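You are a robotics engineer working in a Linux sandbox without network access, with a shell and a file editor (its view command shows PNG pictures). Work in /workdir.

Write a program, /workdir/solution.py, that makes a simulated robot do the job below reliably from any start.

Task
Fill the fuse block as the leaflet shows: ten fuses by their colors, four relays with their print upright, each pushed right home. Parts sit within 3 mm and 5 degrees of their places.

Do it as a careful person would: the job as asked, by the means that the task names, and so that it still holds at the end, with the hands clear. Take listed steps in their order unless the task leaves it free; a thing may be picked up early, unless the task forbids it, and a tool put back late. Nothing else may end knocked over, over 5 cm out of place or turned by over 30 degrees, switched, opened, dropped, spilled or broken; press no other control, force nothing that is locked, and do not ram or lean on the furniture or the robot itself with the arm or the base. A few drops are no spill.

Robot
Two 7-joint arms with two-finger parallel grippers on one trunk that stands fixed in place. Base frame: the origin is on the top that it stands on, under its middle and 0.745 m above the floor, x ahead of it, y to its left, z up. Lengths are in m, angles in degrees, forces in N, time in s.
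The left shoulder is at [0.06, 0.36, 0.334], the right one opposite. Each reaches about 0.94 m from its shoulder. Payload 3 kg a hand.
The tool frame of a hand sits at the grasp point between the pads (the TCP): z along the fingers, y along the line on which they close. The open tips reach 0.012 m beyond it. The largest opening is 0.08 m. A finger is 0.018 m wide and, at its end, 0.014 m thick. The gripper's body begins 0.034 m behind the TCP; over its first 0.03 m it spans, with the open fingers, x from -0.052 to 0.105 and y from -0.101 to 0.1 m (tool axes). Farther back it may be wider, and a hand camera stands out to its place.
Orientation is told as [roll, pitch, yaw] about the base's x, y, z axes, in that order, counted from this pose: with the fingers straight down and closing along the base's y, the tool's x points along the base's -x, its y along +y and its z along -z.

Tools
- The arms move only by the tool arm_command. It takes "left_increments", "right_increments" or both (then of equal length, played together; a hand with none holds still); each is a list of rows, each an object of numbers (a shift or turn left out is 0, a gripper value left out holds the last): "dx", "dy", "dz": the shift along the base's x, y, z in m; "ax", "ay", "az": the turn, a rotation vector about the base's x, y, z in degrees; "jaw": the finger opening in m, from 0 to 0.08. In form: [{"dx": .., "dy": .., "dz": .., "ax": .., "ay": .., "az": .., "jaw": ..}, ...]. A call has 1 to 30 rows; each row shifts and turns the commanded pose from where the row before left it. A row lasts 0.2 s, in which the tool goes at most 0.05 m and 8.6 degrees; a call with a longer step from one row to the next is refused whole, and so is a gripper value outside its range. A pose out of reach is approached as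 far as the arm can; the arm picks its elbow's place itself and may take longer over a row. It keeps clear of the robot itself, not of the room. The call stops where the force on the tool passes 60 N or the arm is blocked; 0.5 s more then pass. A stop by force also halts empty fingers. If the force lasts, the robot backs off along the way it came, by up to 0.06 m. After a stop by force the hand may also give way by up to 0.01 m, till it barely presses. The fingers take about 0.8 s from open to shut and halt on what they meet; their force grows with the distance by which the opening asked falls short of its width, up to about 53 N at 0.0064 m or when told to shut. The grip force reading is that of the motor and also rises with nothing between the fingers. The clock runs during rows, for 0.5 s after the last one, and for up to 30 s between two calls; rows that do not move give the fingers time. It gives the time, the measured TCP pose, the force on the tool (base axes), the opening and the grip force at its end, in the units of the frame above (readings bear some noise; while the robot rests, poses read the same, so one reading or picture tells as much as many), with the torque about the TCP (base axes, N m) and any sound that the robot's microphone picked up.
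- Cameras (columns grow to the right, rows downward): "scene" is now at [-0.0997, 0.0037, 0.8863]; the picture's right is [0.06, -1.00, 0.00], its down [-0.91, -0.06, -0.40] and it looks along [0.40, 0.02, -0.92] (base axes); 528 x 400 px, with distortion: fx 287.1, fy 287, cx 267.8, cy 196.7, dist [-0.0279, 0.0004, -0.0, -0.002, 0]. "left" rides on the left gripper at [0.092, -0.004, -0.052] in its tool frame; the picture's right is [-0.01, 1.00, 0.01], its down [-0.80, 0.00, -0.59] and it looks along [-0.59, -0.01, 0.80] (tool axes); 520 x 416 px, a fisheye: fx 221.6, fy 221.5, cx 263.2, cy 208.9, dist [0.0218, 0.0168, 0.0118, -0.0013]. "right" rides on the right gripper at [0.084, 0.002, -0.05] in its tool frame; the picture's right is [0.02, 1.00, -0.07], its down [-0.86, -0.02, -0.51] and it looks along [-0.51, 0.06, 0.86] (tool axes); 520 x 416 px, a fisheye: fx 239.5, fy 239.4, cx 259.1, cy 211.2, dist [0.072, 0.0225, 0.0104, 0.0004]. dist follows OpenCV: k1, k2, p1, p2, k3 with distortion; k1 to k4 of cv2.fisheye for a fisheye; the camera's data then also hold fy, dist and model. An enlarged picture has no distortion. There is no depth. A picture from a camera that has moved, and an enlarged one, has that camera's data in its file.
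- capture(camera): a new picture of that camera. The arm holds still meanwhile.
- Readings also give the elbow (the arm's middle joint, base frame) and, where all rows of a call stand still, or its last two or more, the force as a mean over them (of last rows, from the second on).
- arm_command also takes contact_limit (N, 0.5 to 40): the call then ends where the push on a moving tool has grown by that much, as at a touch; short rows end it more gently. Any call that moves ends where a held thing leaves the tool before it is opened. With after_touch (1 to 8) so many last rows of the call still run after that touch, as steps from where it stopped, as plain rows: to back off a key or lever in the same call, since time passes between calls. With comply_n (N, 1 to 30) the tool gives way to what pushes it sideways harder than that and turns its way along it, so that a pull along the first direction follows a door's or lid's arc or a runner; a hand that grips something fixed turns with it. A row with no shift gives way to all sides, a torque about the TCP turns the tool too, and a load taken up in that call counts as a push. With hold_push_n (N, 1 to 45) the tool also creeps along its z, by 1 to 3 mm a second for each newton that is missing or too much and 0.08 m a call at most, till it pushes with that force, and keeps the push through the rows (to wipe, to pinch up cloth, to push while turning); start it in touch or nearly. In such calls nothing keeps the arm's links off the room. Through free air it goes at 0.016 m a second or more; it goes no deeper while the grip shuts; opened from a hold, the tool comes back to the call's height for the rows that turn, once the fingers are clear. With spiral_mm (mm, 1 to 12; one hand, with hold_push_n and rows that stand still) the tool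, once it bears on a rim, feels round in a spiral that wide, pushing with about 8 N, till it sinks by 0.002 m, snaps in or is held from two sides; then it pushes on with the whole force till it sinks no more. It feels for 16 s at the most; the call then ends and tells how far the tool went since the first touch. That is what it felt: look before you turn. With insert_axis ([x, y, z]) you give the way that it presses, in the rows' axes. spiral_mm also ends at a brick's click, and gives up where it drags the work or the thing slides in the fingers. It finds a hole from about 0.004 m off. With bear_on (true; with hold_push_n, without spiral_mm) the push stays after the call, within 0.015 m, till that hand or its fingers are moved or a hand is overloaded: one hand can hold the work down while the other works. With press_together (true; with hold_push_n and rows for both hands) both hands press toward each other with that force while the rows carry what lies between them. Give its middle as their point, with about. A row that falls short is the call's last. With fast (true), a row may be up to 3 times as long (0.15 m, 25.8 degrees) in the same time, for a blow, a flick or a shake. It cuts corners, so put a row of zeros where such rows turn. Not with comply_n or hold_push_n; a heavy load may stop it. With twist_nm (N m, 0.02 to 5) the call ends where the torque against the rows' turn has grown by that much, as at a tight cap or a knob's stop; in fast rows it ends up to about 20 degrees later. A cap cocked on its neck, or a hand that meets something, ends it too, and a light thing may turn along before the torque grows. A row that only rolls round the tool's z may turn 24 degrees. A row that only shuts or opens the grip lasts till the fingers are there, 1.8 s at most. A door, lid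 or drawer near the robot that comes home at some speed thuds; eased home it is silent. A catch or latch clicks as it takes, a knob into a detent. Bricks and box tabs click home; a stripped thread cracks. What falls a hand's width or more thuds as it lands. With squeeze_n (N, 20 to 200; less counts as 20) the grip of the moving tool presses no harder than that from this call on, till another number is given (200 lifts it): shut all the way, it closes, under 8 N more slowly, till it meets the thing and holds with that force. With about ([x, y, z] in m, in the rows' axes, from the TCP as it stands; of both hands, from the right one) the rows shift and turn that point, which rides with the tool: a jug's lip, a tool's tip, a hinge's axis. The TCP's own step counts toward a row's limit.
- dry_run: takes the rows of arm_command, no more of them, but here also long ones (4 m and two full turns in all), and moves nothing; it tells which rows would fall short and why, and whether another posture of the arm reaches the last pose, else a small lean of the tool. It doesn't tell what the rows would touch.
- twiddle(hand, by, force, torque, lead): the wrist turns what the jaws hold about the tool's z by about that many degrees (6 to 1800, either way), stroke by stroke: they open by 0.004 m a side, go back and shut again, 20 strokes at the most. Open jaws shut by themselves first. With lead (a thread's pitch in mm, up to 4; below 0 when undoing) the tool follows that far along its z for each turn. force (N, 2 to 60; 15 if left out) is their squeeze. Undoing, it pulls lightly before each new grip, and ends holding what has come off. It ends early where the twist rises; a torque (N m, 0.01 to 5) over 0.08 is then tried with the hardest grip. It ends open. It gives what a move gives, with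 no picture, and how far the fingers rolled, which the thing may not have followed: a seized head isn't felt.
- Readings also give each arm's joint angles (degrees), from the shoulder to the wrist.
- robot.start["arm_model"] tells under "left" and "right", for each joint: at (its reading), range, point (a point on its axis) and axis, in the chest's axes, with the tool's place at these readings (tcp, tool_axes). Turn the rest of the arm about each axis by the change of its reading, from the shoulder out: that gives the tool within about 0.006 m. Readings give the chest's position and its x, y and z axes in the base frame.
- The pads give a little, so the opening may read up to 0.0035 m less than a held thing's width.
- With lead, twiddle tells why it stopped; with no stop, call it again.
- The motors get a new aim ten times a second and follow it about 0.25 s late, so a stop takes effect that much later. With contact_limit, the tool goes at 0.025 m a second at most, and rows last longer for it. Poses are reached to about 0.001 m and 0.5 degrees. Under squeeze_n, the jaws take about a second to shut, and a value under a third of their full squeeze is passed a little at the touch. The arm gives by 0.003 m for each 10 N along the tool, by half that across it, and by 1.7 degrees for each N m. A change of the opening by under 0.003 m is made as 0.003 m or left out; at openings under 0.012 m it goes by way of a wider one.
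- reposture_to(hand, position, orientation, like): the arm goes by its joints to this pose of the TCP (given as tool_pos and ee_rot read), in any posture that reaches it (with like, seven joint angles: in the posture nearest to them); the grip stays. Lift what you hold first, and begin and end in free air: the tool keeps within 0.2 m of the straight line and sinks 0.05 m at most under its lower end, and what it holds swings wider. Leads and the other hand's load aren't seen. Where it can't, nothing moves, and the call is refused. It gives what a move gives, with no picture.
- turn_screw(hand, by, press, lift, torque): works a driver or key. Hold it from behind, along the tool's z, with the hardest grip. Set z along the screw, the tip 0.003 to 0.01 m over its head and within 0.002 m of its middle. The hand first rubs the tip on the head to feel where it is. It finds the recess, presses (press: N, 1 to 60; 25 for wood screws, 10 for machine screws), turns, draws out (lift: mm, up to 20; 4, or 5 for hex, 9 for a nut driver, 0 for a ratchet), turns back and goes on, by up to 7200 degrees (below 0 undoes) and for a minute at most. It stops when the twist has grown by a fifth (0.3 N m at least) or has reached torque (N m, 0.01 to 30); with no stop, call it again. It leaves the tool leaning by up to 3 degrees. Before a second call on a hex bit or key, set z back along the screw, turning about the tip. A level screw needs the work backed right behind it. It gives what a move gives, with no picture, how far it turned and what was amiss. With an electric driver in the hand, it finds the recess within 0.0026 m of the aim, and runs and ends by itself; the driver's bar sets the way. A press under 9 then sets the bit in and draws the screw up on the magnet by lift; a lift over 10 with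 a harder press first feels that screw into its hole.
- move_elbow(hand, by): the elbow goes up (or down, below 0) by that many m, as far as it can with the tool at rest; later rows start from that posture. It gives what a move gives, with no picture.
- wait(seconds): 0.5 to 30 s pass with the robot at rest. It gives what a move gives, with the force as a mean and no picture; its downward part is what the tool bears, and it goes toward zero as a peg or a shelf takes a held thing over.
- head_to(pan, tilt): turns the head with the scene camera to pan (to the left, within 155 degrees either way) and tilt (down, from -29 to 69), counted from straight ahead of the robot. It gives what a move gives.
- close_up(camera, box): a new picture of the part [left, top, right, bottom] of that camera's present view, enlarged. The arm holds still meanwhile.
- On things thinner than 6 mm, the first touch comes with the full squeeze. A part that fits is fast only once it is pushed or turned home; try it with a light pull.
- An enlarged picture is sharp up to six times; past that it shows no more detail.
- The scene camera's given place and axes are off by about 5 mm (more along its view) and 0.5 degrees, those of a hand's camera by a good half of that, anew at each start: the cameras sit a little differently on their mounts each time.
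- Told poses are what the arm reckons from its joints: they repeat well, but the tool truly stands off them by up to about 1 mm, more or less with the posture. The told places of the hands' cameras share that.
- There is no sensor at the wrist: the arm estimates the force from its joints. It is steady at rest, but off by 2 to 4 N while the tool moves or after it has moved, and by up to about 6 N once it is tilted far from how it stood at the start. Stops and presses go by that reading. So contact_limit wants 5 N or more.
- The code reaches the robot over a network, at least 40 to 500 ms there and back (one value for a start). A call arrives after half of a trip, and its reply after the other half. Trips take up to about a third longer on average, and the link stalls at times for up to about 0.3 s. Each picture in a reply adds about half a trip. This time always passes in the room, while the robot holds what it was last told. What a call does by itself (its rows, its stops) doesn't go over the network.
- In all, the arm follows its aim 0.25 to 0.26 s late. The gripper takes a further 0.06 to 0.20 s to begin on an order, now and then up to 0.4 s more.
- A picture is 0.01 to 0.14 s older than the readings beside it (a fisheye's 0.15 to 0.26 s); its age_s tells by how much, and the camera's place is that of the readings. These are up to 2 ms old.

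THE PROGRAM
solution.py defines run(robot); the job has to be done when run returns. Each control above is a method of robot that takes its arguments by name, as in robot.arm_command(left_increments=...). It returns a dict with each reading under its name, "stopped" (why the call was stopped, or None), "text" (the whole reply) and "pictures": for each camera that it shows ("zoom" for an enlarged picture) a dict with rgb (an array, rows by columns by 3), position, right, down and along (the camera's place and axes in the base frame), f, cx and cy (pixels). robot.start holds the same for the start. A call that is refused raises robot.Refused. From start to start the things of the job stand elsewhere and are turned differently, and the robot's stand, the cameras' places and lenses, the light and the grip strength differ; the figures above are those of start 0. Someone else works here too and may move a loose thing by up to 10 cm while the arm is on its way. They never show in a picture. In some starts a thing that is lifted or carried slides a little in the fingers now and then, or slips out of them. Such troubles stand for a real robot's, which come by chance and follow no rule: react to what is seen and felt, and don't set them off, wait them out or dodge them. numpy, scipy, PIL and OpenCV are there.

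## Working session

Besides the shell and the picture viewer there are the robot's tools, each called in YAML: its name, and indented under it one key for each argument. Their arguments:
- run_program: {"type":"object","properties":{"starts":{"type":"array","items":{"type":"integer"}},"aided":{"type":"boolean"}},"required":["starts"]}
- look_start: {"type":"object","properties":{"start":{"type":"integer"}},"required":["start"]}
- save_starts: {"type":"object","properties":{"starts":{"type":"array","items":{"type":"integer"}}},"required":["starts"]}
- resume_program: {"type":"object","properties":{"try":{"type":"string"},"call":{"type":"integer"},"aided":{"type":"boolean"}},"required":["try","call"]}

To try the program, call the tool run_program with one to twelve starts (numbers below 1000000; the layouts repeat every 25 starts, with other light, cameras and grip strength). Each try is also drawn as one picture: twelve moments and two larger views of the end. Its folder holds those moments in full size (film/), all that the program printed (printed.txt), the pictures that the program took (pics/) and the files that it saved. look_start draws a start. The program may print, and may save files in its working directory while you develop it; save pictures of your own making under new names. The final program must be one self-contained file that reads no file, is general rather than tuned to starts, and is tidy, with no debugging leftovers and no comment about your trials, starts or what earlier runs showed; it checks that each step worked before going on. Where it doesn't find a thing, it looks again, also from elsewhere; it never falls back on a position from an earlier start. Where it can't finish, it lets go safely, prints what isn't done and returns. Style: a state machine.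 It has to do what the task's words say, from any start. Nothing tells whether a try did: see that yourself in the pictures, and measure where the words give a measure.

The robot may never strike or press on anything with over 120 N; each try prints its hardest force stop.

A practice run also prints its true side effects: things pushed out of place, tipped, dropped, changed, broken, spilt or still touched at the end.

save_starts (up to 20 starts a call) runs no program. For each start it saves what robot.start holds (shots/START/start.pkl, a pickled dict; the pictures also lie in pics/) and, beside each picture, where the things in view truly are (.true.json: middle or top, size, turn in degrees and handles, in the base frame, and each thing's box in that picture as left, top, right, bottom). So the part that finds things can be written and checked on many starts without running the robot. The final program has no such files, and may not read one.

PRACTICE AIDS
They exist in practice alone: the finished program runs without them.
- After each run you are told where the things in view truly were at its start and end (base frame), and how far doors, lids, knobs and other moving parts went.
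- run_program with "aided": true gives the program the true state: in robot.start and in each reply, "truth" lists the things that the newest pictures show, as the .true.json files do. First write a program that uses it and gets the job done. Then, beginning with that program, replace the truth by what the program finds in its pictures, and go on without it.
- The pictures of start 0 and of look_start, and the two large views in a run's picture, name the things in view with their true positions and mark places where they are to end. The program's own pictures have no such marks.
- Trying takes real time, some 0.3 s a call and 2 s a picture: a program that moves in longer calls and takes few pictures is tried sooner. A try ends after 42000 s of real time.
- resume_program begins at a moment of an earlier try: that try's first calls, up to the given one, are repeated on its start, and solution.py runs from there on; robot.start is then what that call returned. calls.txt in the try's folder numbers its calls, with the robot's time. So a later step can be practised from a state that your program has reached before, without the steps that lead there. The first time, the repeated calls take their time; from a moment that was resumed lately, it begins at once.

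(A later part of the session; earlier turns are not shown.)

```bash
cd /workdir/dev; cat src/e_block.py src/f_parts.py
```

```text
# ---------------------------------------------------------------- the block and the leaflet

# The block's frame: origin on its top amid the fuse row, x to the right along that row, y toward the relays.
BLOCK_HEIGHT = 0.0403
BLOCK_MIDDLE, BLOCK_HALF = np.array([0, 0.026, -0.02]), np.array([0.121, 0.066, 0.02])
SEATS = {"relay": np.array([[(i - 1.5) * 0.056, 0.0579, 0] for i in range(4)]),
         "fuse": np.array([[(i - 4.5) * 0.022, 0, 0] for i in range(10)])}
# The outlines printed round the slots: x, y, width, length.
SLOTS = np.array([[x, y + dy * MM, 3.3 * MM, 10.2 * MM] for x, y, _ in SEATS["fuse"] for dy in (-8.2, 8.2)]
                 + [[x + dx * MM, y + dy * MM, w * MM, h * MM] for x, y, _ in SEATS["relay"] for dx, dy, w, h in
                    ((-8.4, 0, 3.1, 8.3), (8.4, 0, 3.1, 8.3), (0, 8.6, 8.3, 3.1), (0, -6.4, 3.1, 8.3))])
SLOT_MIDDLES = np.c_[SLOTS[:, :2], np.zeros(len(SLOTS))]
SHEET_SIZE, SHEET_LEAN = np.array([0.42, 0.306]), 60.0
PLAN_PANEL = (0.62, 0.66, 1.02, 1.0)


@dataclass
class Block:
    pose: Pose
    scale: float = 1.0

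    @property
    def table(self):
        return self.pose.p[2] - BLOCK_HEIGHT * self.scale

    @property
    def boxes(self):
        """The body, the four lugs and the three cable stubs."""
        pieces = [(BLOCK_MIDDLE, BLOCK_HALF + [2 * MM, 2 * MM, 0])]
        pieces += [(BLOCK_MIDDLE + [x, y, -0.016], [0.012, 0.011, 0.004]) for x, y in grid((-0.098, 0.098), (-0.076, 0.076))]
        pieces += [(BLOCK_MIDDLE + [x, 0.072, -0.005], [0.01, 0.008, 0.015]) for x in (-0.049, 0, 0.049)]
        return [Box(Pose(self.at(middle), self.pose.R), np.array(half) * self.scale) for middle, half in pieces]

    def at(self, points):
        return self.pose(np.asarray(points) * self.scale)


def plane(pose, xs, ys):
    """Points of a plane as an image: xs along its rows, ys down its columns."""
    return pose.p + np.asarray(xs)[None, :, None] * pose.R[:, 0] + np.asarray(ys)[:, None, None] * pose.R[:, 1]


def span(half, step):
    count = int(round(half / step))
    return np.arange(-count, count + 1) * step


def blur(image, sigma):
    return cv2.GaussianBlur(np.asarray(image, np.float32), (0, 0), sigma)


def best_match(image, template):
    """How well a template fits at best, and there its shift (column, row) from the middle of the image."""
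    scores = cv2.matchTemplate(np.asarray(image, np.float32), np.asarray(template, np.float32), cv2.TM_CCOEFF_NORMED)
    _, score, _, (col, row) = cv2.minMaxLoc(scores[1:-1, 1:-1])
    near = scores[row:row + 3, col:col + 3]
    fine = [np.clip((a - c) / min(2 * (a - 2 * b + c), -1e-9), -1, 1) for a, b, c in (near[1], near[:, 1])]
    return score, np.array([col, row]) + 1 + fine - (np.array(scores.shape[::-1]) - 1) / 2


def outlines(xs, ys, slots, width):
    off = [np.maximum(abs(xs[None] - x) - w / 2, abs(ys[:, None] - y) - h / 2) for x, y, w, h in slots]
    return np.exp(-(np.min(off, 0) / width) ** 2)


def spot_block(picture):
    """A rough place of the block in a wide picture: a colourless, dark slab with rows of light print."""
    step = 3 * MM
    xs, ys = span(0.135, step), span(0.08, step) + BLOCK_MIDDLE[1]
    inside = (abs(xs[None]) < BLOCK_HALF[0]) & (abs(ys[:, None] - BLOCK_MIDDLE[1]) < BLOCK_HALF[1])
    ratings = (abs(xs[None]) < 0.108) & (abs(ys[:, None] + 0.025) < 0.007)
    marks = ratings + 0.7 * outlines(xs, ys, SLOTS, 2 * MM)
    template = blur(np.dstack([marks, 0.4 * inside, 0.3 * (inside - 0.6 * marks)]), 1)
    gray = picture.rgb.mean(-1).astype(np.float32)
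    ground = cv2.morphologyEx(gray, cv2.MORPH_OPEN, np.ones((7, 7)))
    tint = np.log(blur(picture.rgb, 1) + 10)
    tint = tint[..., 0] - tint[..., 2]
    cues = np.dstack([np.clip(2 * np.log((gray + 20) / (ground + 20)), 0, 1) * (abs(tint) < 0.35),
                      np.clip(0.5 - tint, 0, 0.4), np.clip(0.5 * (1 - ground / 150), 0, 0.3)])
    found = []
    for yaw, scale in grid(np.arange(-135, -44, 3), (0.93, 0.98, 1.03)):
        guess = Block(Pose([0.33, picture.pose.p[1], 0.035], turn(UP, yaw)), scale)
        image = sample(cues, picture.pixels(guess.at(plane(Pose(), span(0.4, step), span(0.25, step)))))
        score, shift = best_match(image, template)
        found.append((score, Block(Pose(guess.at([*(shift * step - BLOCK_MIDDLE[:2]), 0]), guess.pose.R), scale)))
    return max(found, key=lambda item: item[0])[1]


def match_slots(picture, block, reach=0.018):
    """Find the slots' outlines within reach of where block puts them. Returns the block as seen, slots, pixels."""
    step = 0.8 * MM
    template = outlines(span(0.11, step), span(0.042, step) + 0.028, SLOTS, 1.2 * MM)
    found = []
    for yaw, scale in grid(span(4, 1), block.scale + span(0.1, 0.0125)):
        guess = Block(block.pose @ Pose(R=turn(UP, yaw)), scale)
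        points = guess.at(plane(Pose(), span(0.11 + reach, step), span(0.042 + reach, step) + 0.028))
        image = picture.sample(points).mean(-1)
        image = np.clip(np.log((blur(image, 0.8) + 10) / (cv2.erode(image, np.ones((9, 9))) + 10)), 0, 0.6)
        score, shift = best_match(image, template)
        found.append((score, Block(Pose(guess.at([*shift * step, 0]), guess.pose.R), scale)))
    block = max(found, key=lambda item: item[0])[1]
    step, slots, pixels = 0.2 * MM, [], []
    near, wide = span(7 * MM, step), span(9.4 * MM, step)
    for index, (x, y, w, h) in enumerate(SLOTS):
        points = block.at(plane(Pose(), x + wide, y + wide))
        if picture.shows(points).all():
            rim = outlines(near, near, [(0, 0, w, h)], 0.7 * MM)
            shining = np.maximum(rim, (abs(near[None]) < w / 2) & (abs(near[:, None]) < h / 2))
            image = picture.sample(points).mean(-1)
            score, shift = max(best_match(image, rim), best_match(image, shining), key=lambda item: item[0])
            if score > 0.6 and abs(shift).max() < 10:
                slots.append(index)
                pixels.append(picture.pixels(block.at([x + shift[0] * step, y + shift[1] * step, 0])))
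    return block, np.array(slots, int), np.array(pixels)


def white_of_print(picture, block):
    """The camera's colour cast, from the ratings that are printed in white on the block."""
    strip = picture.sample(block.at(plane(Pose(), span(0.108, 0.5 * MM), span(0.008, 0.5 * MM) - 0.025))).reshape(-1, 3)
    colour = strip[strip.max(1) <= max(245, np.median(strip.max(1)))].mean(0)
    return colour / colour.mean()


def calibrate(sightings, block, mounts):
    """Fit the block and both cameras' errors to sightings (picture, slots, pixels). Returns the block and the misfit."""
    def apply(x):
        for mount, error in zip(mounts, x[5:].reshape(-1, 6)):
            mount.error = Pose(error[:3] * MM, turn(error[3:], 1))
        return Block(block.pose @ Pose(x[:3] * MM, turn(UP, x[3])), block.scale + x[4] / 100)

    def misfit(x):
        guess, out = apply(x), []
        for picture, slots, pixels in sightings:
            points = guess.at(SLOT_MIDDLES[slots])
            out.append(((picture.pixels(points) - pixels) / picture.f * 0.25 / MM).ravel())
        return np.concatenate(out + [(x[5:].reshape(-1, 6) / [3, 3, 4, 0.3, 0.3, 0.3]).ravel()])

    fit = least_squares(misfit, np.zeros(5 + 6 * len(mounts)), loss="soft_l1", f_scale=0.6)
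    return apply(fit.x), np.median(abs(fit.fun)) * MM


@dataclass
class Sheet:
    """A leaflet. Its frame: origin amid the lower edge, x to the right, y up the sheet."""
    pose: Pose
    size: np.ndarray
    score: float

    @property
    def box(self):
        half = np.array([self.size[0] / 2 + 0.008, self.size[1] / 2 + 0.008, 0.06])
        return Box(self.pose @ Pose([0, self.size[1] / 2, 0.004 - half[2]]), half)

    def part(self, left, top, right, bottom, step=None):
        """Points over a part of the sheet, given in shares of its width and height; without step, its corners."""
        x0, x1 = (np.array([left, right]) - 0.5) * self.size[0]
        y0, y1 = (1 - np.array([top, bottom])) * self.size[1]
        if step is None:
            return plane(self.pose, [x0, x1], [y0, y1]).reshape(-1, 3)
        return plane(self.pose, np.arange(x0, x1, step), np.arange(y0, y1, -step))


def spot_sheets(pictures, table):
    """The leaflets: light rectangles that stand on the table and lean back."""
    step, found = 4 * MM, []
    xs, ys = span(0.95, step), np.arange(-4, 92) * step
    grays = [np.log(blur(p.rgb.min(-1), 0.7) + 20) for p in pictures]
    for yaw, x in grid(np.arange(-116, -63, 2), np.arange(0.2, 0.9, 0.006)):
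        frame = Pose([x, 0, table], turn(UP, yaw) @ turn(EX, SHEET_LEAN))
        foot = plane(frame, xs, [0])[0]
        cols = np.flatnonzero(abs(foot[:, 0] - 0.53) < 0.15)
        cols = cols[(cols > 64) & (cols < len(xs) - 65)]
        if not len(cols):
            continue
        first = cols[0] - 64
        points = plane(frame, xs[first:cols[-1] + 65:4], ys[::4])
        shape = (4 * points.shape[1] - 3, 4 * points.shape[0] - 3)
        places = np.stack(np.meshgrid(np.arange(shape[0]) / 4, np.arange(shape[1]) / 4), -1)
        across = up = 0
        for picture, gray in zip(pictures, grays):
            weight = np.exp(-((foot[first:first + shape[0], 1] - picture.pose.p[1]) / 0.3) ** 2)
            weight /= sum(np.exp(-((foot[first:first + shape[0], 1] - p.pose.p[1]) / 0.3) ** 2) for p in pictures)
            image = sample(gray, sample(picture.pixels(points), places))
            across = across + weight * np.tanh((np.roll(image, -1, 1) - np.roll(image, 1, 1)) / 0.2)
            up = up + weight * np.tanh((np.roll(image, -1, 0) - np.roll(image, 1, 0)) / 0.2)
        across, up, at = np.cumsum(across, 0), np.cumsum(up, 1), cols - first
        for w in range(46, 60):
            h = 4 + int(round(2 * w * SHEET_SIZE[1] / SHEET_SIZE[0]))
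            sides = np.array([(across[h, at - w] - across[4, at - w]) / (h - 4),
                              (across[4, at + w] - across[h, at + w]) / (h - 4),
                              (up[4, at + w] - up[4, at - w]) / (2 * w), (up[h, at - w] - up[h, at + w]) / (2 * w)])
            score = sides.mean(0)
            best = score.argmax()
            found.append(Sheet(Pose(foot[cols[best]], frame.R), SHEET_SIZE * 2 * w * step / SHEET_SIZE[0], score[best]))
    sheets = []
    for sheet in sorted(found, key=lambda s: -s.score):
        if sheet.score > 0.65 and all(np.linalg.norm(sheet.pose.p - s.pose.p) > 0.38 for s in sheets):
            sheets.append(sheet)
    return sheets


# ---------------------------------------------------------------- the parts

BEVEL = 0.25 * MM


def levelled(pose):
    """The pose with its most upright axis set plumb."""
    axis = pose.R[:, abs(pose.R[2]).argmax()]
    return Pose(pose.p, Rotation.align_vectors(UP, axis * np.sign(axis[2]))[0].as_matrix() @ pose.R)


class Shape:
    """A kind of part. Its frame: origin amid the body, z away from the pins, axes as the block's when seated."""

    def __init__(self, name, half, pins, pin_length, scale):
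        self.name = name
        self.half = np.array(half) * MM * scale
        self.pin_length = pin_length * MM * scale
        self.pin_half = abs(np.array(pins)).max((0, 1)) * MM * scale + 0.4 * MM
        lines = []
        for axis, signs in itertools.product(range(3), grid((-1, 1), (-1, 1))):
            lines.append([np.insert(signs, axis, end) * (self.half - BEVEL) for end in (-1, 1)])
        root, tip = -self.half[2], -self.half[2] - self.pin_length
        for a, b in np.array(pins) * MM * scale:
            lines += [[[*end, root], [*end, tip + 1.5 * MM]] for end in (a, b)]
            lines.append([[*(a + share * (b - a)), tip] for share in (0.2, 0.8)])
        marks = []
        for index, (a, b) in enumerate(np.array(lines)):
            count = max(2, round(np.linalg.norm(b - a) / (3.5 * MM)))
            marks += [(a + (b - a) * (i + 0.7) / (count + 0.4), unit(b - a), index) for i in range(count)]
        self.points, self.along, self.line = (np.array(column) for column in zip(*marks))
        self.on_body = self.line < 12
        # The turns that leave the body looking about the same, grouped by the side on which they leave the pins.
        turns = [R for R in Rotation.create_group("O").as_matrix().round() + 0.0 if abs(abs(R) @ self.half - self.half).max() < 2 * MM]
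        self.lookalikes = [[R for R in turns if (R[:, 2] == side).all()] for side in np.unique([R[:, 2] for R in turns], axis=0)]

    def boxes(self, pose):
        """The room that the body and the pins take up."""
        pins = Box(pose.backed(self.half[2] + self.pin_length / 2), np.r_[self.pin_half, self.pin_length / 2])
        return [Box(pose, self.half), pins]

    def lowest(self, pose):
        return min(box.corners()[:, 2].min() for box in self.boxes(pose))

    def weights(self, pose, eye, screens):
        """How much each point of the edges counts from eye: nothing if hidden, less inside the silhouette."""
        seen = ~Box(pose, self.half - 1.2 * BEVEL).hides(pose(self.points), eye)
        for box in screens:
            seen &= ~box.hides(pose(self.points), eye)
        facing = (abs(self.points) > self.half - 1.1 * BEVEL) & ((pose.inverse()(eye) - self.points) * self.points > 0)
        return seen * np.where(self.on_body, np.array([0, 1, 0.4, 0.4])[facing.sum(1)], 0.6)


def fuse_shape(scale):
    return Shape("fuse", (4.45, 14.6, 10.8), [[(0, y - 4), (0, y + 4)] for y in (-8.2, 8.2)], 12.7, scale)


def relay_shape(scale):
    pins = [[(x, y - 3.15), (x, y + 3.15)] for x, y in ((-8.4, 0), (8.4, 0), (0, -6.4))] + [[(-3.15, 8.6), (3.15, 8.6)]]
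    return Shape("relay", (14, 14, 12.75), pins, 11.5, scale)


def edge_field(image):
    """Edges as vectors of twice their normal's angle, of length about 1 on any clear edge."""
    logs = np.log(blur(image, 0.8) + 12)
    light = logs.mean(-1, keepdims=True)
    logs = light + 2 * blur(logs - light, 0.7)
    gx, gy = (cv2.Sobel(logs, cv2.CV_32F, dx, 1 - dx, scale=1 / 8) for dx in (1, 0))
    xx, yy, xy = (np.einsum("ijc,ijc->ij", a, b) for a, b in ((gx, gx), (gy, gy), (gx, gy)))
    power = xx + yy
    floor = 6 * np.percentile(power[::3, ::3], 40) + 0.012 ** 2
    return np.dstack([xx - yy, 2 * xy]) / (cv2.dilate(power, np.ones((3, 3))) + floor)[..., None]


class Fitter:
    """Fits a part's edges to those in pictures of a place."""
    BLURS = (1.6 * MM, 0.8 * MM, 0.35 * MM)

    def __init__(self, pictures, centre, reach=0.045, screens=()):
        self.screens, self.views = screens, []
        self.random = np.random.default_rng(0)
        for picture in pictures:
            if not picture.shows(centre, 12):
                continue
            pose = picture.pose
            uv = picture.pixels(centre + reach * np.vstack([pose.R.T, -pose.R.T]))
            low = np.maximum(uv.min(0), 0).astype(int)
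            high = uv.max(0).astype(int)
            edges = edge_field(picture.rgb[low[1]:high[1], low[0]:high[0]])
            sigmas = np.array(self.BLURS) * np.ptp(uv, axis=0).mean() / (2 * reach)
            self.views.append((picture, pose, low, [blur(edges, s) * np.hypot(1, s / 1.4) for s in sigmas]))

    def support(self, shape, p, R, level):
        """For poses (p, R): how well each point of the edges lies on an edge, by view, pose and point."""
        points = shape.points @ R.transpose(0, 2, 1) + p[:, None]
        ahead = points + MM * shape.along @ R.transpose(0, 2, 1)
        out = []
        for picture, pose, low, fields in self.views:
            uv = picture.pixels(points, pose)
            dx, dy = np.moveaxis(picture.pixels(ahead, pose) - uv, -1, 0)
            edge = sample(fields[level], uv - low)
            out.append((edge[..., 0] * (dy * dy - dx * dx) - edge[..., 1] * 2 * dx * dy) / (dx * dx + dy * dy + 1e-9))
        return np.clip(out, -0.2, 1.2)

    def weights(self, shape, pose):
        points, out = pose(shape.points), []
        for picture, eye, _, _ in self.views:
            length = np.linalg.norm(np.cross(unit(points - eye.p), shape.along @ pose.R.T), axis=1)
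            out.append(shape.weights(pose, eye.p, self.screens) * length * picture.shows(points))
        return np.array(out)

    def score(self, shape, pose, level=2, which=1):
        weights = self.weights(shape, pose) * which
        return (self.support(shape, pose.p[None], pose.R[None], level)[:, 0] * weights).sum() / (weights.sum() + 1)

    def fit(self, shape, pose, spread, axes=np.eye(3), levels=(0, 0, 0, 1, 1, 2, 2), count=120, which=1):
        """Search round pose by spread (three shifts in mm, three turns in degrees, along axes) for the best fit."""
        mean, scatter = np.zeros(6), np.diag(np.array(spread, float))
        best = pose
        for level in levels:
            tries = mean + self.random.normal(size=(count, len(scatter))) @ scatter
            tries[0] = mean
            p, R = pose.p + tries[:, :3] * MM @ axes.T, turn(tries[:, 3:] @ axes.T, 1) @ pose.R
            scores = np.einsum("vnk,vk->n", self.support(shape, p, R, level), self.weights(shape, best) * which)
            elite = tries[np.argsort(-scores)[:count // 8]]
            scatter = (elite - (mean + elite.mean(0)) / 2) * 1.1 / np.sqrt(len(elite))
            mean = np.average(elite, 0, np.arange(len(elite), 0, -1))
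            best = Pose(pose.p + axes @ mean[:3] * MM, turn(axes @ mean[3:], 1) @ pose.R)
        return best

    def settle(self, shape, pose, table):
        """Fit a part that rests about at pose: level unless it clearly leans, its pins on the side where they show."""
        def merit(fit):
            sunk = table - fit(shape.points)[:, 2].min()
            return (self.score(shape, fit) - 0.2) * self.weights(shape, fit).sum() * (1 if sunk < 5 * MM else 0.5)

        def best_way(body, spread):
            ways = [max((body @ Pose(R=R) for R in turns), key=merit) for turns in shape.lookalikes]
            return max((self.fit(shape, way, spread, levels=(1, 1, 2, 2), count=64) for way in ways), key=merit)

        level = self.fit(shape, levelled(pose), (1.2, 1.2, 1.5, 0, 0, 4), count=80, which=shape.on_body)
        level = best_way(level, (0.7, 0.7, 0.7, 0, 0, 1))
        afloat = level(shape.points)[:, 2].min() - table
        if abs(afloat) < 12 * MM:
            lying = self.fit(shape, level.shifted(-afloat * UP), (1.5, 1.5, 0.3, 0, 0, 2), count=80, which=shape.on_body)
            level = max(level, best_way(lying, (0.7, 0.7, 0.7, 0, 0, 1)), key=merit)
        tips = [pose] + [Pose(level.p + 2 * MM * UP, turn(axis, 14) @ level.R) for axis in np.vstack([level.R.T, -level.R.T])
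                         if abs(axis[2]) < 0.5]
        leaning = max((self.fit(shape, tip, (1.2, 1.2, 1.5, 7, 7, 3), which=shape.on_body) for tip in tips),
                      key=lambda fit: self.score(shape, fit, which=shape.on_body))
        if leaning.gap(levelled(leaning))[1] > 4:
            leaning = self.fit(shape, best_way(leaning, (0.7, 0.7, 0.7, 2, 2, 1)), (0.4, 0.4, 0.5, 2, 2, 1), levels=(1, 2, 2, 2))
            if leaning.gap(levelled(leaning))[1] > 4 and merit(leaning) > 1.15 * merit(level):
                return leaning
        return level

    def colour(self, shape, pose):
        """The colour of the part's upper face, mainly from the views without glare."""
        axis = abs(pose.R[2]).argmax()
        face = np.insert(grid(*[np.linspace(-0.8, 0.8, 7)] * 2), axis, np.sign(pose.R[2, axis]), 1) * shape.half
        colours, weights = [], []
        for picture, *_ in self.views:
            rgb = np.median(picture.sample(pose(face)[None])[0], 0)
            colours.append(chroma(rgb / picture.mount.white))
            weights.append(0.05 if rgb.max() > 252 else 1.0)
        return np.average(colours, 0, weights)


def find_tops(pictures, low, high, height, halves):
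    """Level rectangles at a height, between the corners low and high: (score, x, y, yaw) for each likely one."""
    step = 1.25 * MM
    rim = int(np.hypot(*halves) / step) + 2
    xs, ys = np.arange(low[0] - rim * step, high[0] + rim * step, step), np.arange(low[1] - rim * step, high[1] + rim * step, step)
    total, views = np.zeros((len(ys), len(xs), 2), np.float32), np.zeros((len(ys), len(xs), 1), np.float32)
    points = plane(Pose([0, 0, height]), xs, ys)
    for picture in pictures:
        rows, cols = np.nonzero(picture.shows(points[::8, ::8]))
        if len(rows) > 9:
            part = np.s_[max(8 * rows.min() - 8, 0):8 * rows.max() + 8, max(8 * cols.min() - 8, 0):8 * cols.max() + 8]
            seen = picture.shows(points[part], 4)[..., None]
            total[part] += edge_field(sample(blur(picture.rgb, 0.6), picture.pixels(points[part]))) * seen
            views[part] += seen
    edges = total / (views + 0.3)
    size = np.array(views.shape[:2]) - 2 * rim
    yaws = np.linspace(0, 180, int(2 * max(halves) / step) + 2, endpoint=False)
    scores = np.empty((len(yaws), *size), np.float32)
    for index, yaw in enumerate(yaws):
        across = edges @ turn(UP, 2 * yaw)[:2, 0].astype(np.float32)
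        sides = np.zeros((4, *size), np.float32)
        for side, (axis, sign) in zip(sides, itertools.product((0, 1), (-1, 1))):
            for share in np.linspace(-0.75, 0.75, 6):
                col, row = np.rint(turn(UP, yaw)[:2, :2] @ (np.roll([sign, share], axis) * halves) / step).astype(int) + rim
                side += across[row:row + size[0], col:col + size[1]]
            side *= (1 - 2 * axis) / 6
        scores[index] = (sides.mean(0) + sides.min(0)) / 2
    best = scores.max(0)
    rows, cols = np.nonzero((best >= cv2.dilate(best, np.ones((9, 9)))) & (best > 0.25))
    return [(best[r, c], xs[c + rim], ys[r + rim], yaws[scores[:, r, c].argmax()]) for r, c in zip(rows, cols)]


def upright_print(pictures, shape, pose):
    """The relay's pose turned so that its print stands upright along y, or None if the print can't be read."""
    lines = []
    for words in ("12V", "30A"):
        ink = cv2.putText(np.zeros((160, 320), np.uint8), words, (20, 130), cv2.FONT_HERSHEY_SIMPLEX, 4, 255, 12)
        x, y, w, h = cv2.boundingRect(ink)
        lines.append(np.pad(cv2.resize(ink[y:y + h, x:x + w], (33, 14), interpolation=cv2.INTER_AREA), 3))
    template, across = blur(np.vstack(lines), 0.8), span(0.8, 0.025) * shape.half[0]
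    turns = [pose @ Pose(R=turn(UP, 90 * quarter)) for quarter in range(4)]
    scores = np.zeros(4)
    for picture, (index, guess), sign in itertools.product(pictures, enumerate(turns), (1, -1)):
        if unit(picture.pose.p - guess([0, 0, shape.half[2]])) @ guess.R[:, 2] > 0.25:
            face = picture.sample(plane(guess.backed(-shape.half[2]), across, -across)).mean(-1)
            scores[index] = max(scores[index], best_match(sign * blur(face, 0.6), template)[0])
    second, best = np.sort(scores)[-2:]
    return turns[scores.argmax()] if best > 0.52 and best > second + 0.15 else None
```

```bash
cd /workdir/dev; cat src/g_scene.py src/h_plan.py
```

```text
# ---------------------------------------------------------------- colours, and what the leaflet says

@dataclass(eq=False)
class Seat:
    kind: str
    number: int
    colour: np.ndarray
    step: int = 0
    filled: bool = False
    home: bool = False
    tries: int = 0
    presses: int = 0

    def __str__(self):
        return f"{self.kind} {self.number + 1} from the left"


def chroma(rgb):
    """Colours as points in a plane: grey at the origin, the hue as the direction."""
    r, g, b = np.moveaxis(np.asarray(rgb, float), -1, 0)
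    return np.stack([r - (g + b) / 2, 0.866 * (g - b)], -1) / (np.max(rgb, -1, keepdims=True) + 15)


def colour_gap(a, b):
    a, b = (v / max(np.linalg.norm(v), 0.25) for v in (a, b))
    return float(((a - b) ** 2).sum())


def on_white(image):
    """A picture of paper, scaled so that the paper is white."""
    return image * 240 / np.percentile(image.reshape(-1, 3), 80, axis=0)


def blobs(mask, least):
    """The pixels (row, column) of each patch of a mask, largest patch first."""
    labels, _ = ndimage.label(mask)
    patches = [np.argwhere(labels[part] == index + 1) + [part[0].start, part[1].start]
               for index, part in enumerate(ndimage.find_objects(labels))]
    return sorted((patch for patch in patches if len(patch) >= least), key=len, reverse=True)


def read_plan(picture, sheet):
    """The seats with their colours, from the leaflet's view from above."""
    image = blur(on_white(picture.sample(sheet.part(*PLAN_PANEL, step=0.3 * MM))), 1)
    dark = image.max(-1) < np.percentile(image.max(-1), 12) + 38
    shapes = blobs(ndimage.binary_fill_holes(dark) & ~dark, 120)[:14]
    shapes = [s for row in (shapes[:4], shapes[4:]) for s in sorted(row, key=lambda s: s[:, 1].mean())]
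    places = np.vstack(list(SEATS.values()))
    if len(shapes) == len(places):
        model, middles = places + UP, np.array([s.mean(0) for s in shapes])
        if abs(model @ np.linalg.lstsq(model, middles, rcond=None)[0] - middles).max() < 6:
            names = [(kind, number) for kind in SEATS for number in range(len(SEATS[kind]))]
            return [Seat(*name, np.median(chroma(image[tuple(shape.T)]), 0)) for name, shape in zip(names, shapes)]
    raise Trouble("the leaflet's plan can't be read")


def read_steps(picture, sheet, seats):
    """Give each seat the step whose panel has its part as the icon at the top right. Returns the seats in order."""
    image = blur(on_white(picture.sample(sheet.part(0, 0, 1.05, 1, step=0.7 * MM))), 0.7)
    colours = chroma(image)
    patches = blobs((np.linalg.norm(colours, axis=-1) > 0.2) & (image.min(-1) < 130), 25)
    icons = {}
    for step in range(1, 7):
        corner = np.array([0.12 + 0.295 * (step // 3), 0.27 + 0.31 * (step % 3)]) * image.shape[:2]
        patch = next((p for p in patches if len(p) < 700 and np.linalg.norm((p.mean(0) - corner) / [22, 60]) < 1), None)
        if patch is None:
            raise Trouble("the leaflet's steps can't be read")
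        narrow, long = np.linalg.eigvalsh(np.cov(patch.T))
        icons[step] = ("relay" if narrow > 0.5 * long else "fuse", np.median(colours[tuple(patch.T)], 0))
    for seat in seats:
        seat.step = min(icons, key=lambda step: 9 * (icons[step][0] != seat.kind) + colour_gap(icons[step][1], seat.colour))
    if len({seat.step for seat in seats}) < len(icons):
        raise Trouble("the leaflet's steps don't match its plan")
    return sorted(seats, key=lambda seat: seat.step)


# ---------------------------------------------------------------- the table

RACKS = np.array([[64, 58, 9], [48, 52, 9]]) * MM


def find_racks(pictures, low, high, block):
    """The two slabs in which fuses and relays may stand."""
    racks = []
    for half in RACKS * block.scale:
        score, x, y, yaw = max(find_tops(pictures, low, high, block.table + 2 * half[2], half[:2]), default=[0] * 4)
        if score > 0.38:
            racks.append(Box(Pose([x, y, block.table + half[2]], turn(UP, yaw)), half + MM * np.array([1, 1, 0])))
    return racks


def map_table(pictures, low, high, table, known):
    """Boxes round whatever isn't bare wood or one of the known boxes, and points well inside the table's top."""
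    step = 2.5 * MM
    points = plane(Pose([0, 0, table + 0.01]), *(np.arange(a, b, step) for a, b in zip(low, high)))
    layers = np.full((len(pictures), *points.shape), np.inf, np.float32)
    for layer, picture in zip(layers, pictures):
        seen = picture.shows(points)
        layer[seen] = np.log(picture.sample(points)[seen] / picture.mount.white + 10)
    views = np.isfinite(layers).sum(0, keepdims=True)
    image = np.nan_to_num(np.take_along_axis(np.sort(layers, 0), views // 2, 0)[0], posinf=0)
    taken = np.any([box.hides(points - 0.01 * UP, 50 * UP) for box in known], 0)
    taken = ndimage.binary_dilation(taken, iterations=6)
    wood = ~taken
    for _ in range(5):
        off = image - np.median(image[wood], 0)
        spread = np.cov(off[wood].T) + 0.1 ** 2 + 0.015 ** 2 * np.eye(3)
        strange = np.sqrt((off @ np.linalg.inv(spread) * off).sum(-1))
        wood = ~taken & (strange < np.percentile(strange[~taken], 60))
    bare = ndimage.binary_opening(strange < 4.5, iterations=2)
    outline = cv2.convexHull(blobs(bare, 1)[0][:, ::-1].astype(np.int32))
    inside = ndimage.distance_transform_edt(np.pad(cv2.fillConvexPoly(np.zeros(bare.shape, np.uint8), outline, 1), 1))[1:-1, 1:-1]
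    clutter = []
    for patch in blobs(ndimage.binary_opening((inside > 4) & ~bare & ~taken), 6):
        height = min(1.2 * step * min(cv2.minAreaRect(patch.astype(np.int32))[1]), 0.058)
        for strip in np.array_split(points[tuple(patch.T)], 1 + np.ptp(patch[:, 0]) // 8):
            middle, half = (strip.min(0) + strip.max(0)) / 2, np.ptp(strip, axis=0) / 2 + 4 * MM
            clutter.append(Box(Pose([*middle[:2], table]), np.array([*half[:2], height])))
    return clutter, points[::4, ::4][inside[::4, ::4] * step > 0.07]


@dataclass(eq=False)
class Part:
    shape: Shape
    pose: Pose
    score: float
    colour: np.ndarray
    print_read: bool = False


class Scene:
    """What is known of the things on the table."""

    def __init__(self, block, sheets):
        self.block, self.sheets = block, sheets
        self.shapes = {"fuse": fuse_shape(block.scale), "relay": relay_shape(block.scale)}
        self.seats, self.parts, self.racks, self.clutter, self.spots = [], [], [], [], np.zeros((0, 3))

    def home(self, seat):
        """The pose of a part that is right home in a seat."""
        place = self.block.at(SEATS[seat.kind][seat.number])
        return Pose(place + self.shapes[seat.kind].half[2] * UP, self.block.pose.R)

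    def matches(self):
        """For each empty seat the loose part of its colour, as far as there is one."""
        seats = [seat for seat in self.seats if not seat.filled]
        costs = np.array([[colour_gap(seat.colour, part.colour) + 0.5 * max(0, 0.5 - part.score)
                           + 9 * (seat.kind != part.shape.name) for part in self.parts] for seat in seats])
        costs = np.minimum(costs.reshape(len(seats), len(self.parts)), 0.6)
        return {seats[i]: self.parts[j] for i, j in zip(*linear_sum_assignment(costs)) if costs[i, j] < 0.6}

    def seat_for(self, part):
        return next((seat for seat, match in self.matches().items() if match is part), None)

    def solids(self):
        """Boxes for all that has a known shape, but for the loose parts."""
        seated = [Box(self.home(seat), self.shapes[seat.kind].half) for seat in self.seats if seat.filled]
        return TRUNK + [sheet.box for sheet in self.sheets] + self.block.boxes + self.racks + seated

    def screens(self, centre):
        """The boxes that may hide something at centre."""
        return [Box(box.pose, box.half - MM) for box in self.solids()[len(TRUNK):] if 0 < box.distance(centre) < 0.07]

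    def obstacles(self, without=None):
        loose = [box for part in self.parts if part is not without for box in part.shape.boxes(part.pose)]
        return self.solids() + self.clutter + loose

    def room(self, tools, opening, without=None):
        """How far a hand at each of these poses is from the table and all things on it."""
        table = Box(Pose([0, 0, self.block.table - 0.104]), np.array([2, 2, 0.1]))
        return box_gaps(tools, hand_boxes(opening), self.obstacles(without) + [table])


# ---------------------------------------------------------------- grips
# A grip is the tool's pose in the frame of the part that it holds.

TIP, PAD_BACK, PAD_HALF = 12.3 * MM, 6 * MM, 9 * MM
TRAVEL_HEIGHT = 0.1
MEETING_PLACE = np.array([0.35, 0.0, 0.17])


def hand_boxes(opening):
    """Six boxes for the fingers, then those for the rest of the hand, in the tool's frame."""
    inner = opening / 2 / MM
    spans = [((-wide, wide), (side * inner, side * (inner + thick)), along) for side in (1, -1)
             for wide, thick, along in ((9, 14.5, (-6, 12.3)), (10, 20, (-13, -6)), (11, 27, (-34, -13)))]
    spans += [((-24, 24), (-103, 103), (-130, -32)), ((-54, -24), (-20, 20), (-85, -43)),
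              ((73, 115), (-25, 25), (-90, -47)), ((24, 73), (-20, 20), (-95, -65)),
              ((-46, 46), (-46, 46), (-250, -105))]
    return [Box(Pose(ends.mean(1)), np.ptp(ends, axis=1) / 2) for ends in np.array(spans) * MM]


def pad_reach(R, direction):
    """How far the pads of a tool with axes R reach beyond the TCP in a direction."""
    across, _, along = direction @ R
    return PAD_HALF * abs(across) + max(TIP * along, -PAD_BACK * along)


def above(tool):
    """The pose straight above at which the whole hand is at travelling height."""
    lowest = min(tool(box.corners())[:, 2].min() for box in hand_boxes(0.04))
    return tool.shifted(UP * max(TRAVEL_HEIGHT + 0.012 - lowest, 0))


def entry(hand, tool):
    """Where travel ends on the way to a pose: above it, but aside from the mast and the other arm's foot."""
    pose = above(tool)
    for column, keep in (([0, 0, 0], 0.17), ([0.06, -0.36 * SIDE[hand], 0], 0.26)):
        away = (pose.p - column) * [1, 1, 0]
        pose = pose.shifted(unit(away) * np.clip(keep - np.linalg.norm(away), 0, 0.06))
    return pose


def grip_width(shape, grip):
    return abs(grip.R[:, 1]).round() @ (2 * shape.half + shape.pin_length * UP)


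def free_top(shape, grip):
    """How much of the body's top end the pads leave free."""
    return shape.half[2] - grip.p[2] - pad_reach(grip.R, UP)


def grip_use(shape, grip):
    """What a grip is good for: to insert the part, to give it to the other hand, or only to move it."""
    camera, closing, along = grip.R[2]
    if along < -0.8 and grip.p[2] - pad_reach(grip.R, -UP) > 5 * MM - shape.half[2]:
        return "insert"
    if abs(closing) < 0.3 and along > -0.17 and camera < 0.17 and free_top(shape, grip) > 9 * MM:
        return "give"
    return "move"


def grips(shape, pose):
    """The ways to take a resting part from above, as (cost, grip)."""
    axes, plumb = np.eye(3), abs(pose.R[2]).argmax()
    down = -axes[plumb] * np.sign(pose.R[2, plumb])
    deepest = min(2 * shape.half[plumb] - 1.8 * MM, 21 * MM)
    depths = [deepest] + [depth for depth in (14 * MM, 8 * MM) if depth < deepest]
    pad = grid(np.arange(-8.5, 9), [0], np.arange(-5.2, 12)) * MM
    for closing, side in itertools.permutations({0, 1, 2} - {plumb}):
        if shape.name == "fuse" and closing == 0:
            continue
        for flip, pitch, depth in itertools.product((1, -1), (0, 12, -12, 27, -27, 42), depths):
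            y = flip * axes[closing]
            R = turn(y, pitch) @ np.stack([np.cross(y, down), y, down], 1)
            if closing == 2:
                shifts = [(1.2, -UP * shape.pin_length / 2)] if depth == deepest and abs(pitch) < 20 else []
            elif side == 2:
                shifts = [(0.0, 0 * UP), (0.4, 6 * MM * UP), (0.0, UP * (shape.half[2] - 13.4 * MM - pad_reach(R, UP)))]
            else:
                shifts = [(0.4 * abs(way), 6 * MM * way * axes[side]) for way in (0, 1, -1)]
            for cost, shift in shifts:
                grip = Pose(shift + down * (depth - shape.half[plumb] - pad_reach(R, down)), R)
                covered = (abs(grip(pad)) < shape.half).all(1).sum()
                if covered > 35:
                    yield cost + abs(pitch) / 30 + 30 / covered, grip


def taking_grip(shape, giving):
    """The grip from the top with which the other hand takes a part over."""
    y = -giving.R[:, 1].round()
    depth = min(free_top(shape, giving) - 2.5 * MM, 13 * MM)
    return Pose(UP * (shape.half[2] - depth + TIP), np.stack([np.cross(UP, y), y, -UP], 1))


def ways_down(shape, grip):
    """For laying a held part down: its axes as it is let go, and as it then comes to rest."""
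    ways = []
    for pitch in range(-25, 45, 5):
        held = hand_axes(0, pitch) @ grip.R.T
        plumb = held[:, 0 if shape.name == "fuse" else (abs(held[2]) - [0, 0, held[2, 2] < 0]).argmax()]
        fall = Rotation.align_vectors(UP, plumb * np.sign(plumb[2] + 1e-9))[0]
        ways.append((fall.magnitude() + abs(pitch) / 1000, held, fall.as_matrix() @ held))
    tilt, held, resting = min(ways, key=lambda way: way[0])
    return (resting if tilt < 0.12 else held), resting


# ---------------------------------------------------------------- planning

@dataclass
class Plan:
    """A hand's job at the table: the tool's pose, the posture above it, and what else that job needs."""
    cost: float
    hand: str = None
    tool: Pose = None
    posture: np.ndarray = None
    opening: float = 0.0
    grip: Pose = None
    goal: Pose = None
    shift: tuple = (0.0, 0.0, 0.0)

    def __bool__(self):
        return bool(np.isfinite(self.cost))


def cheapest(plans):
    return min(plans, key=lambda plan: plan.cost, default=Plan(np.inf))


class Planner:
    def __init__(self, rig, scene):
        self.rig, self.scene = rig, scene
        self.failed = []
        self.insert_costs = {}

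    def forget(self):
        self.failed.clear()
        self.insert_costs.clear()

    def reachable(self, plans, most=10):
        """Of the cheapest plans for each hand, those that its arm can do, with their postures."""
        for plan in plans:
            gaps = [plan.tool.gap(old.tool) for old in self.failed if old.hand == plan.hand]
            plan.cost += 3 * sum(distance < 0.015 and angle < 20 for distance, angle in gaps)
        good = []
        for hand in HANDS:
            own = sorted((plan for plan in plans if plan and plan.hand == hand), key=lambda plan: plan.cost)
            own = [plan for plan in own if np.linalg.norm(plan.tool.p - self.rig.chain[hand].point[0]) < 0.92][:most]
            routes = [[entry(hand, plan.tool), above(plan.tool), plan.tool, plan.tool.shifted(plan.shift)] for plan in own]
            for plan, (cost, posture) in zip(own, own and self.rig.postures(hand, routes, self.rig.parked[OTHER[hand]])):
                plan.cost, plan.posture = plan.cost + cost, posture
            good += [plan for plan in own if plan]
        return good

    def insertion(self, hand, grip, seat, part):
        shape = part.shape
        goals = [self.scene.home(seat) @ Pose(R=turn(UP, half)) for half in ((0, 180) if seat.kind == "fuse" else (0,))]
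        opening = grip_width(shape, grip) + 6 * MM
        room = self.scene.room([goal @ grip for goal in goals], opening, part)
        return cheapest(self.reachable([Plan(0.0, hand, goal @ grip, opening=opening, goal=goal)
                                        for goal, gap in zip(goals, room) if gap > MM]))

    def pressing(self, seat):
        top = self.scene.home(seat).shifted(UP * (self.scene.shapes[seat.kind].half[2] + TIP))
        return cheapest(self.reachable([Plan(0.0, hand, top @ Pose(R=hand_axes(yaw))) for hand in HANDS for yaw in (0, 180)]))

    def onward_cost(self, hand, grip, seat, part):
        """The cost of getting the part into its seat from this grip. A relay can be stood down and taken anew."""
        handed = grip_use(part.shape, grip) == "give"
        if handed:
            hand, grip = OTHER[hand], taking_grip(part.shape, grip)
        key = (hand, seat, *grip.R.round(2).ravel(), *grip.p.round(3))
        if key not in self.insert_costs:
            self.insert_costs[key] = self.insertion(hand, grip, seat, part).cost
        return min(self.insert_costs[key], 5.0 if handed and seat.kind == "relay" else np.inf)

    def pick(self, part, pose, seat=None):
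        """How to take a part that rests at pose: so that it can go on to seat or, without one, anyhow."""
        options = [(cost, grip) for cost, grip in grips(part.shape, pose) if not seat or grip_use(part.shape, grip) != "move"]
        plans = []
        for width, group in itertools.groupby(options, lambda option: grip_width(part.shape, option[1])):
            group = list(group)
            tools = [pose @ grip for _, grip in group]
            slacks = np.array([6, 4, 2.5]) * MM
            margins = np.array([np.minimum(self.scene.room(tools, width + 2 * slack, part), slack - MM) for slack in slacks])
            for (cost, grip), tool, margin, slack in zip(group, tools, margins.max(0), slacks[margins.argmax(0)]):
                if margin > 0.7 * MM:
                    cost += max(0, 1.6 - margin / (2.5 * MM))
                    plans += [Plan(cost, hand, tool, opening=width + 2 * slack, grip=grip) for hand in HANDS]
        plans.sort(key=lambda plan: plan.cost)
        for first in range(0, len(plans), 16):
            batch = plans[first:first + 16]
            for plan in batch if seat else ():
                plan.cost += self.onward_cost(plan.hand, plan.grip, seat, part)
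            if best := cheapest(self.reachable(batch)):
                return best
        return Plan(np.inf)

    def laying(self, hand, grip, part, seat):
        """Where and how to lay the held part down so that it can best be taken again."""
        spots = self.scene.spots
        room = np.min([box.distance(spots) for box in self.scene.obstacles(part)], 0)
        costs = (np.linalg.norm(spots - self.rig.pose(hand).p, axis=1) + 1.5 * np.linalg.norm(spots - MEETING_PLACE, axis=1)
                 + 15 * np.clip(0.065 - room, 0, 1) + np.where(room > 0.035, 0, np.inf))
        held, resting = ways_down(part.shape, grip)
        opening = grip_width(part.shape, grip) + 10 * MM
        fingers = np.vstack([box.corners() for box in hand_boxes(opening)])
        lowest = min(part.shape.lowest(Pose(R=held)), (Pose(R=held) @ grip)(fingers)[:, 2].min() - MM)
        best = Plan(np.inf)
        for looked in range(20):
            if best.cost < 2.5 + 0.5 * looked or not np.isfinite(costs).any():
                break
            spot = np.r_[spots[costs.argmin()][:2], self.scene.block.table]
            costs[np.linalg.norm(spots - spot, axis=1) < 0.06] = np.inf
            plans = [Plan(0.0, hand, Pose(spot - lowest * UP, yaw @ held) @ grip, opening=opening,
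                          goal=Pose(spot - part.shape.lowest(Pose(R=resting)) * UP, yaw @ resting))
                     for yaw in turn(UP, np.arange(0, 360, 30)[:, None])]
            clear = self.scene.room([plan.tool for plan in plans], opening, part) > 4 * MM
            for plan in self.reachable(list(itertools.compress(plans, clear)), 12):
                if plan.cost < best.cost:
                    plan.cost += min(self.pick(part, plan.goal, seat).cost, 20)
                    best = cheapest([best, plan])
        return best

    def drag(self, part, seat):
        """How to draw a part out of a tight place, with the shut fingertips on its top."""
        pieces, others = part.shape.boxes(Pose()), self.scene.obstacles(part)
        top = part.pose.p + UP * (abs(part.pose.R[2]).round() @ part.shape.half)
        axes = [hand_axes(yaw + heading(part.pose.R[:, abs(part.pose.R[2]).argmin()]), pitch)
                for pitch, yaw in grid((0, 20, 38), range(0, 360, 30))]
        tools = [Pose(top + UP * PAD_HALF * abs(R[2, 0]) - TIP * R[:, 2], R) for R in axes]
        starts = self.reachable([Plan(2 * abs(tool.R[2, 0]), hand, tool) for hand in HANDS
                                 for tool in itertools.compress(tools, self.scene.room(tools, 0.0, part) > 0.5 * MM)], 36)
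        best = Plan(np.inf)
        for length in (0.025, 0.05, 0.09) if starts else ():
            tracks = [np.arange(0, length + MM, 5 * MM)[:, None] * way for way in turn(UP, np.arange(0, 360, 7.5)[:, None]) @ EX]
            gaps = [box_gaps([part.pose.shifted(shift) for shift in track], pieces, others) for track in tracks]
            tracks = [track for track, gap in zip(tracks, gaps) if gap.min() > min(gap[0], 2 * MM) - MM]
            for track in tracks[::1 + len(tracks) // 10]:
                room = np.min([self.scene.room([start.tool.shifted(shift) for start in starts], 0.0, part)
                               for shift in track[::2]], 0)
                plans = [replace(start, cost=start.cost + 20 * length + max(0, 1 - gap / (5 * MM)), shift=track[-1])
                         for start, gap in zip(starts, room) if gap > 0.5 * MM]
                if cheapest(plans).cost + 1 < best.cost and (plan := cheapest(self.reachable(plans, 4))):
                    plan.goal = part.pose.shifted(plan.shift)
                    onward = self.pick(part, plan.goal, seat).cost
                    plan.cost += onward if onward < 4 else min(onward, 3 + self.pick(part, plan.goal).cost)
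                    best = cheapest([best, plan])
        return best
```

```bash
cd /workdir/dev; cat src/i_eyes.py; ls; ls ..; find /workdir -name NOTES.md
```

```text
# ---------------------------------------------------------------- looking at the table

def wall(x):
    return Box(Pose([x + 0.5, 0, 0.5]), np.array([0.5, 2, 1]))


def orbit(centre, azimuth, tilt, distance):
    return centre + turn(UP, azimuth) @ turn(EY, tilt) @ UP * distance


class Eyes:
    """Takes the hand cameras round the table and keeps the scene up to date."""

    def __init__(self, rig, scene):
        self.rig, self.scene = rig, scene

    def close_up(self, hand, centre, reach):
        across = (self.rig.pose(hand) @ self.rig.mount[hand].told).R.T[:2]
        return self.rig.zoom(hand, centre + reach * np.vstack([across, -across]))

    def views_of(self, centre, azimuths=(), reach=0.075, distance=0.22):
        """Close pictures from above and from two sides; the azimuths given are tried first."""
        hand = "right" if centre[1] < 0 else "left"
        self.rig.park(OTHER[hand])
        yaw = heading(centre - self.rig.chain[hand].point[0])
        screens, pictures = self.scene.screens(centre), []
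        sides = [*azimuths, *(yaw + np.array([100, -140, -60, 40, 160]))]
        for azimuth, tilt in [(0, 0)] + [(azimuth, tilt) for tilt in (33, 18) for azimuth in sides]:
            eye = orbit(centre, azimuth, tilt, distance)
            known = any(np.linalg.norm(eye - picture.pose.p) < 0.5 * distance * tilt / 33 for picture in pictures)
            if len(pictures) < 3 and not known and not any(box.hides(centre, eye) for box in screens):
                with suppress(NoWay):
                    self.rig.view(hand, eye, centre, yaw)
                    pictures.append(self.close_up(hand, centre, reach))
        return pictures

    def study(self, shape, pose):
        """Look closely at what may be a part. Returns the part, or None."""
        pictures = self.views_of(pose.p, [heading(pose.R[:, 2])] if shape.name == "relay" else [])
        fitter = Fitter(pictures, pose.p, screens=self.scene.screens(pose.p))
        if not fitter.views:
            return None
        pose = fitter.settle(shape, pose, self.scene.block.table)
        upright = shape.name == "relay" and upright_print(pictures, shape, pose)
        part = Part(shape, upright or pose, fitter.score(shape, pose), fitter.colour(shape, pose), bool(upright))
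        log('STUDY', shape.name, pose.p.round(4), pose.R[:, 2].round(2), 'score %.2f hue %.0f sat %.2f' % (part.score, heading(part.colour), np.linalg.norm(part.colour)), bool(upright), len(pictures))  # DEV
        return part if part.score > 0.36 else None

    def sweep(self, shift):
        """Overlapping pictures of the table round the block; shift varies the places from which they are taken."""
        middle, pictures = self.scene.block.pose.p[1], []
        for index, y in enumerate(middle + np.arange(-0.39, 0.53, 0.13) + 0.04 * ((shift + 1) % 3 - 1)):
            hand, x = "right" if y < -0.05 else "left", (0.42, 0.27)[(index + shift) % 2]
            with suppress(NoWay):
                self.rig.park(OTHER[hand])
                self.rig.view(hand, np.array([x, np.clip(y, middle - 0.3, 0.5), 0.45]), np.array([max(x, 0.36), y, 0]), 0)
                for ahead in (0.17, 0.43):
                    pictures.append(self.rig.zoom(hand, np.array([ahead, y, 0]) + 0.2 * np.array([EX, -EX, EY, -EY])))
        if len(pictures) < 6:
            raise Trouble("the table can't be seen")
        return pictures

    def candidates(self, pictures, low, high, rests):
        """Likely loose parts as (shape, pose), for rests given as (kind, axes, height of the top in mm)."""
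        scene, found = self.scene, []
        for kind, axes, top in rests:
            shape = scene.shapes[kind]
            half, height = abs(axes) @ shape.half, scene.block.table + top * MM * scene.block.scale
            for score, x, y, yaw in find_tops(pictures, low, high, height, half[:2] - 0.2 * MM):
                found.append((score, shape, Pose([x, y, height - half[2]], turn(UP, yaw) @ axes)))
        fits, solids = [], scene.solids()
        for _, shape, pose in sorted(found, key=lambda item: -item[0]):
            if len(fits) < 70 and min(box.distance(pose.p) for box in solids) > 0 and not any(
                    score > 0.5 and np.linalg.norm(pose.p - other.p) < 0.01 for score, _, other in fits):
                fitter = Fitter(pictures, pose.p, screens=scene.screens(pose.p))
                if fitter.views:
                    pose = fitter.settle(shape, pose, scene.block.table)
                    fits.append((fitter.score(shape, pose), shape, pose))
        kept = []
        for score, shape, pose in sorted(fits, key=lambda item: -item[0]):
            clear = min(box.distance(pose.p) for box in solids) > 2 * MM
            if score > 0.33 and clear and all(np.linalg.norm(pose.p - other.p) > 0.014 for _, other in kept):
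                kept.append((shape, pose))
                log('CAND', shape.name, pose.p.round(3), '%.2f' % score)  # DEV
        return kept

    def survey(self, attempt):
        """Find the racks, the loose parts and the clutter. Later attempts also look for parts in odd places."""
        scene, pictures = self.scene, self.sweep(attempt)
        low, high = np.array([[-0.04, -0.5], [0.64, 0.65]]) + [0, scene.block.pose.p[1]]
        scene.racks = find_racks(pictures, low, high, scene.block)
        lying, standing, on_end = turn(EY, 90), np.eye(3), turn(EX, 90)
        rests = [("fuse", lying, 8.9), ("fuse", standing, 39.6), ("relay", lying, 28), ("relay", standing, 45),
                 ("relay", standing, 37)]
        if attempt:
            rests += [("fuse", lying, top) for top in range(15, 76, 6)] + [("relay", lying, top) for top in range(51, 88, 6)]
            rests += [("fuse", axes, top) for axes in (standing, on_end) for top in (22, 29, 47, 62, 70)]
        parts = []
        for shape, pose in sorted(self.candidates(pictures, low, high, rests), key=lambda item: -item[1].p[1]):
            same = [part for part in scene.parts if part.shape is shape and np.linalg.norm(part.pose.p - pose.p) < 2 * MM
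                    and part.pose.R[:, 2] @ pose.R[:, 2] > 0.995]
            parts.append(same[0] if same else self.study(shape, pose))
        scene.parts = []
        for part in sorted(filter(None, parts), key=lambda part: -part.score):
            if all(np.linalg.norm(part.pose.p - other.pose.p) > 0.014 for other in scene.parts):
                scene.parts.append(part)
        scene.clutter = []
        scene.clutter, scene.spots = map_table(pictures, low, high, scene.block.table, scene.obstacles())

    def confirm(self, hand, part):
        """From above a part: check that it still lies there, and set its place as this hand sees it."""
        shape, pose = part.shape, part.pose
        fitter = Fitter([self.close_up(hand, pose.p, 0.07)], pose.p, screens=self.scene.screens(pose.p))
        if fitter.views and fitter.weights(shape, pose).sum() > 15:
            pose = fitter.fit(shape, pose, (1, 1, 0, 0, 0, 1))
            log('CONFIRM %.2f' % fitter.score(shape, pose), ((pose.p - part.pose.p) / MM).round(1))  # DEV
            if fitter.score(shape, pose) < 0.25 or pose.gap(part.pose)[0] > 4 * MM:
                return False
            part.pose = pose
        return True

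    def grip_seen(self, hand, shape, grip, pictures):
        """The grip as pictures of the held part show it."""
        tool = self.rig.pose(hand)
        guess = tool @ grip.inverse()
        fingers = [Box(tool @ box.pose, box.half) for box in hand_boxes(grip_width(shape, grip) + 2 * MM)[:6]]
        fitter = Fitter(pictures, guess.p, 0.05, fingers)
        fits = [fitter.fit(shape, guess, (shift, 0.5, shift, 0.4, tilt, 0.4), tool.R, levels, 200)
                for shift, tilt, levels in ((0.7, 1.5, (1, 1, 2, 2, 2)), (2, 6, (0, 0, 1, 1, 2, 2, 2)),
                                            (5, 15, (0, 0, 0, 0, 1, 1, 1, 2, 2, 2)))]
        best = max(fits, key=lambda fit: fitter.score(shape, fit) - 0.01 * np.hypot(*np.divide(fit.gap(guess), (MM, 3))))
        for fit in fits: log('  GRIP %.2f' % fitter.score(shape, fit), ((fit.p - guess.p) @ tool.R / MM).round(1), (rotvec(fit.R @ guess.R.T) @ tool.R).round(1), '*' * (fit is best))  # DEV
        if fitter.score(shape, best) < 0.25:
            raise Trouble(f"the {shape.name} doesn't show between the fingers")
        return best.inverse() @ tool

    def standing_out(self, seat, pictures):
        """How far the part in a seat stands above its home, or None if none shows there."""
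        shape, home = self.scene.shapes[seat.kind], self.scene.home(seat)
        fitter = Fitter(pictures, home.p, screens=self.scene.screens(home.p))
        if not fitter.views:
            raise Trouble(f"{seat} can't be seen")
        fits = [fitter.fit(shape, home.shifted(rise * MM * UP), (0.5, 0.5, 1.5, 0, 0, 0.5), which=shape.on_body) for rise in (0, 4, 9)]
        best = max(fits, key=lambda fit: fitter.score(shape, fit, which=shape.on_body))
        log('SEAT', seat, '%.2f' % fitter.score(shape, best, which=shape.on_body), ((best.p - home.p) / MM).round(1))  # DEV
        return best.p[2] - home.p[2] if fitter.score(shape, best, which=shape.on_body) > 0.25 else None
ba.py
base.py
build.sh
col.pkl
devlog.py
exp_handover.py
fake.py
g.py
ins.py
lib.py
m0.png
m1.png
m2.png
mont.py
o1
o2
recal.py
recal2.py
refus.py
res0.pkl
res1.pkl
src
t.png
t0.png
t1.png
t1.py
t10.py
t11.py
t12.py
t13.py
t14.py
t15.py
t16.py
t17.py
t2.png
t2.py
t3.py
t4.py
t5.py
t6.py
t7.py
t8.py
t9.py
tile.py
tops.pkl
tr.py
v.py
x_survey.py
NOTES.md
__pycache__
dev
pics
runs
shots
solution.py
start0
/workdir/NOTES.md
```

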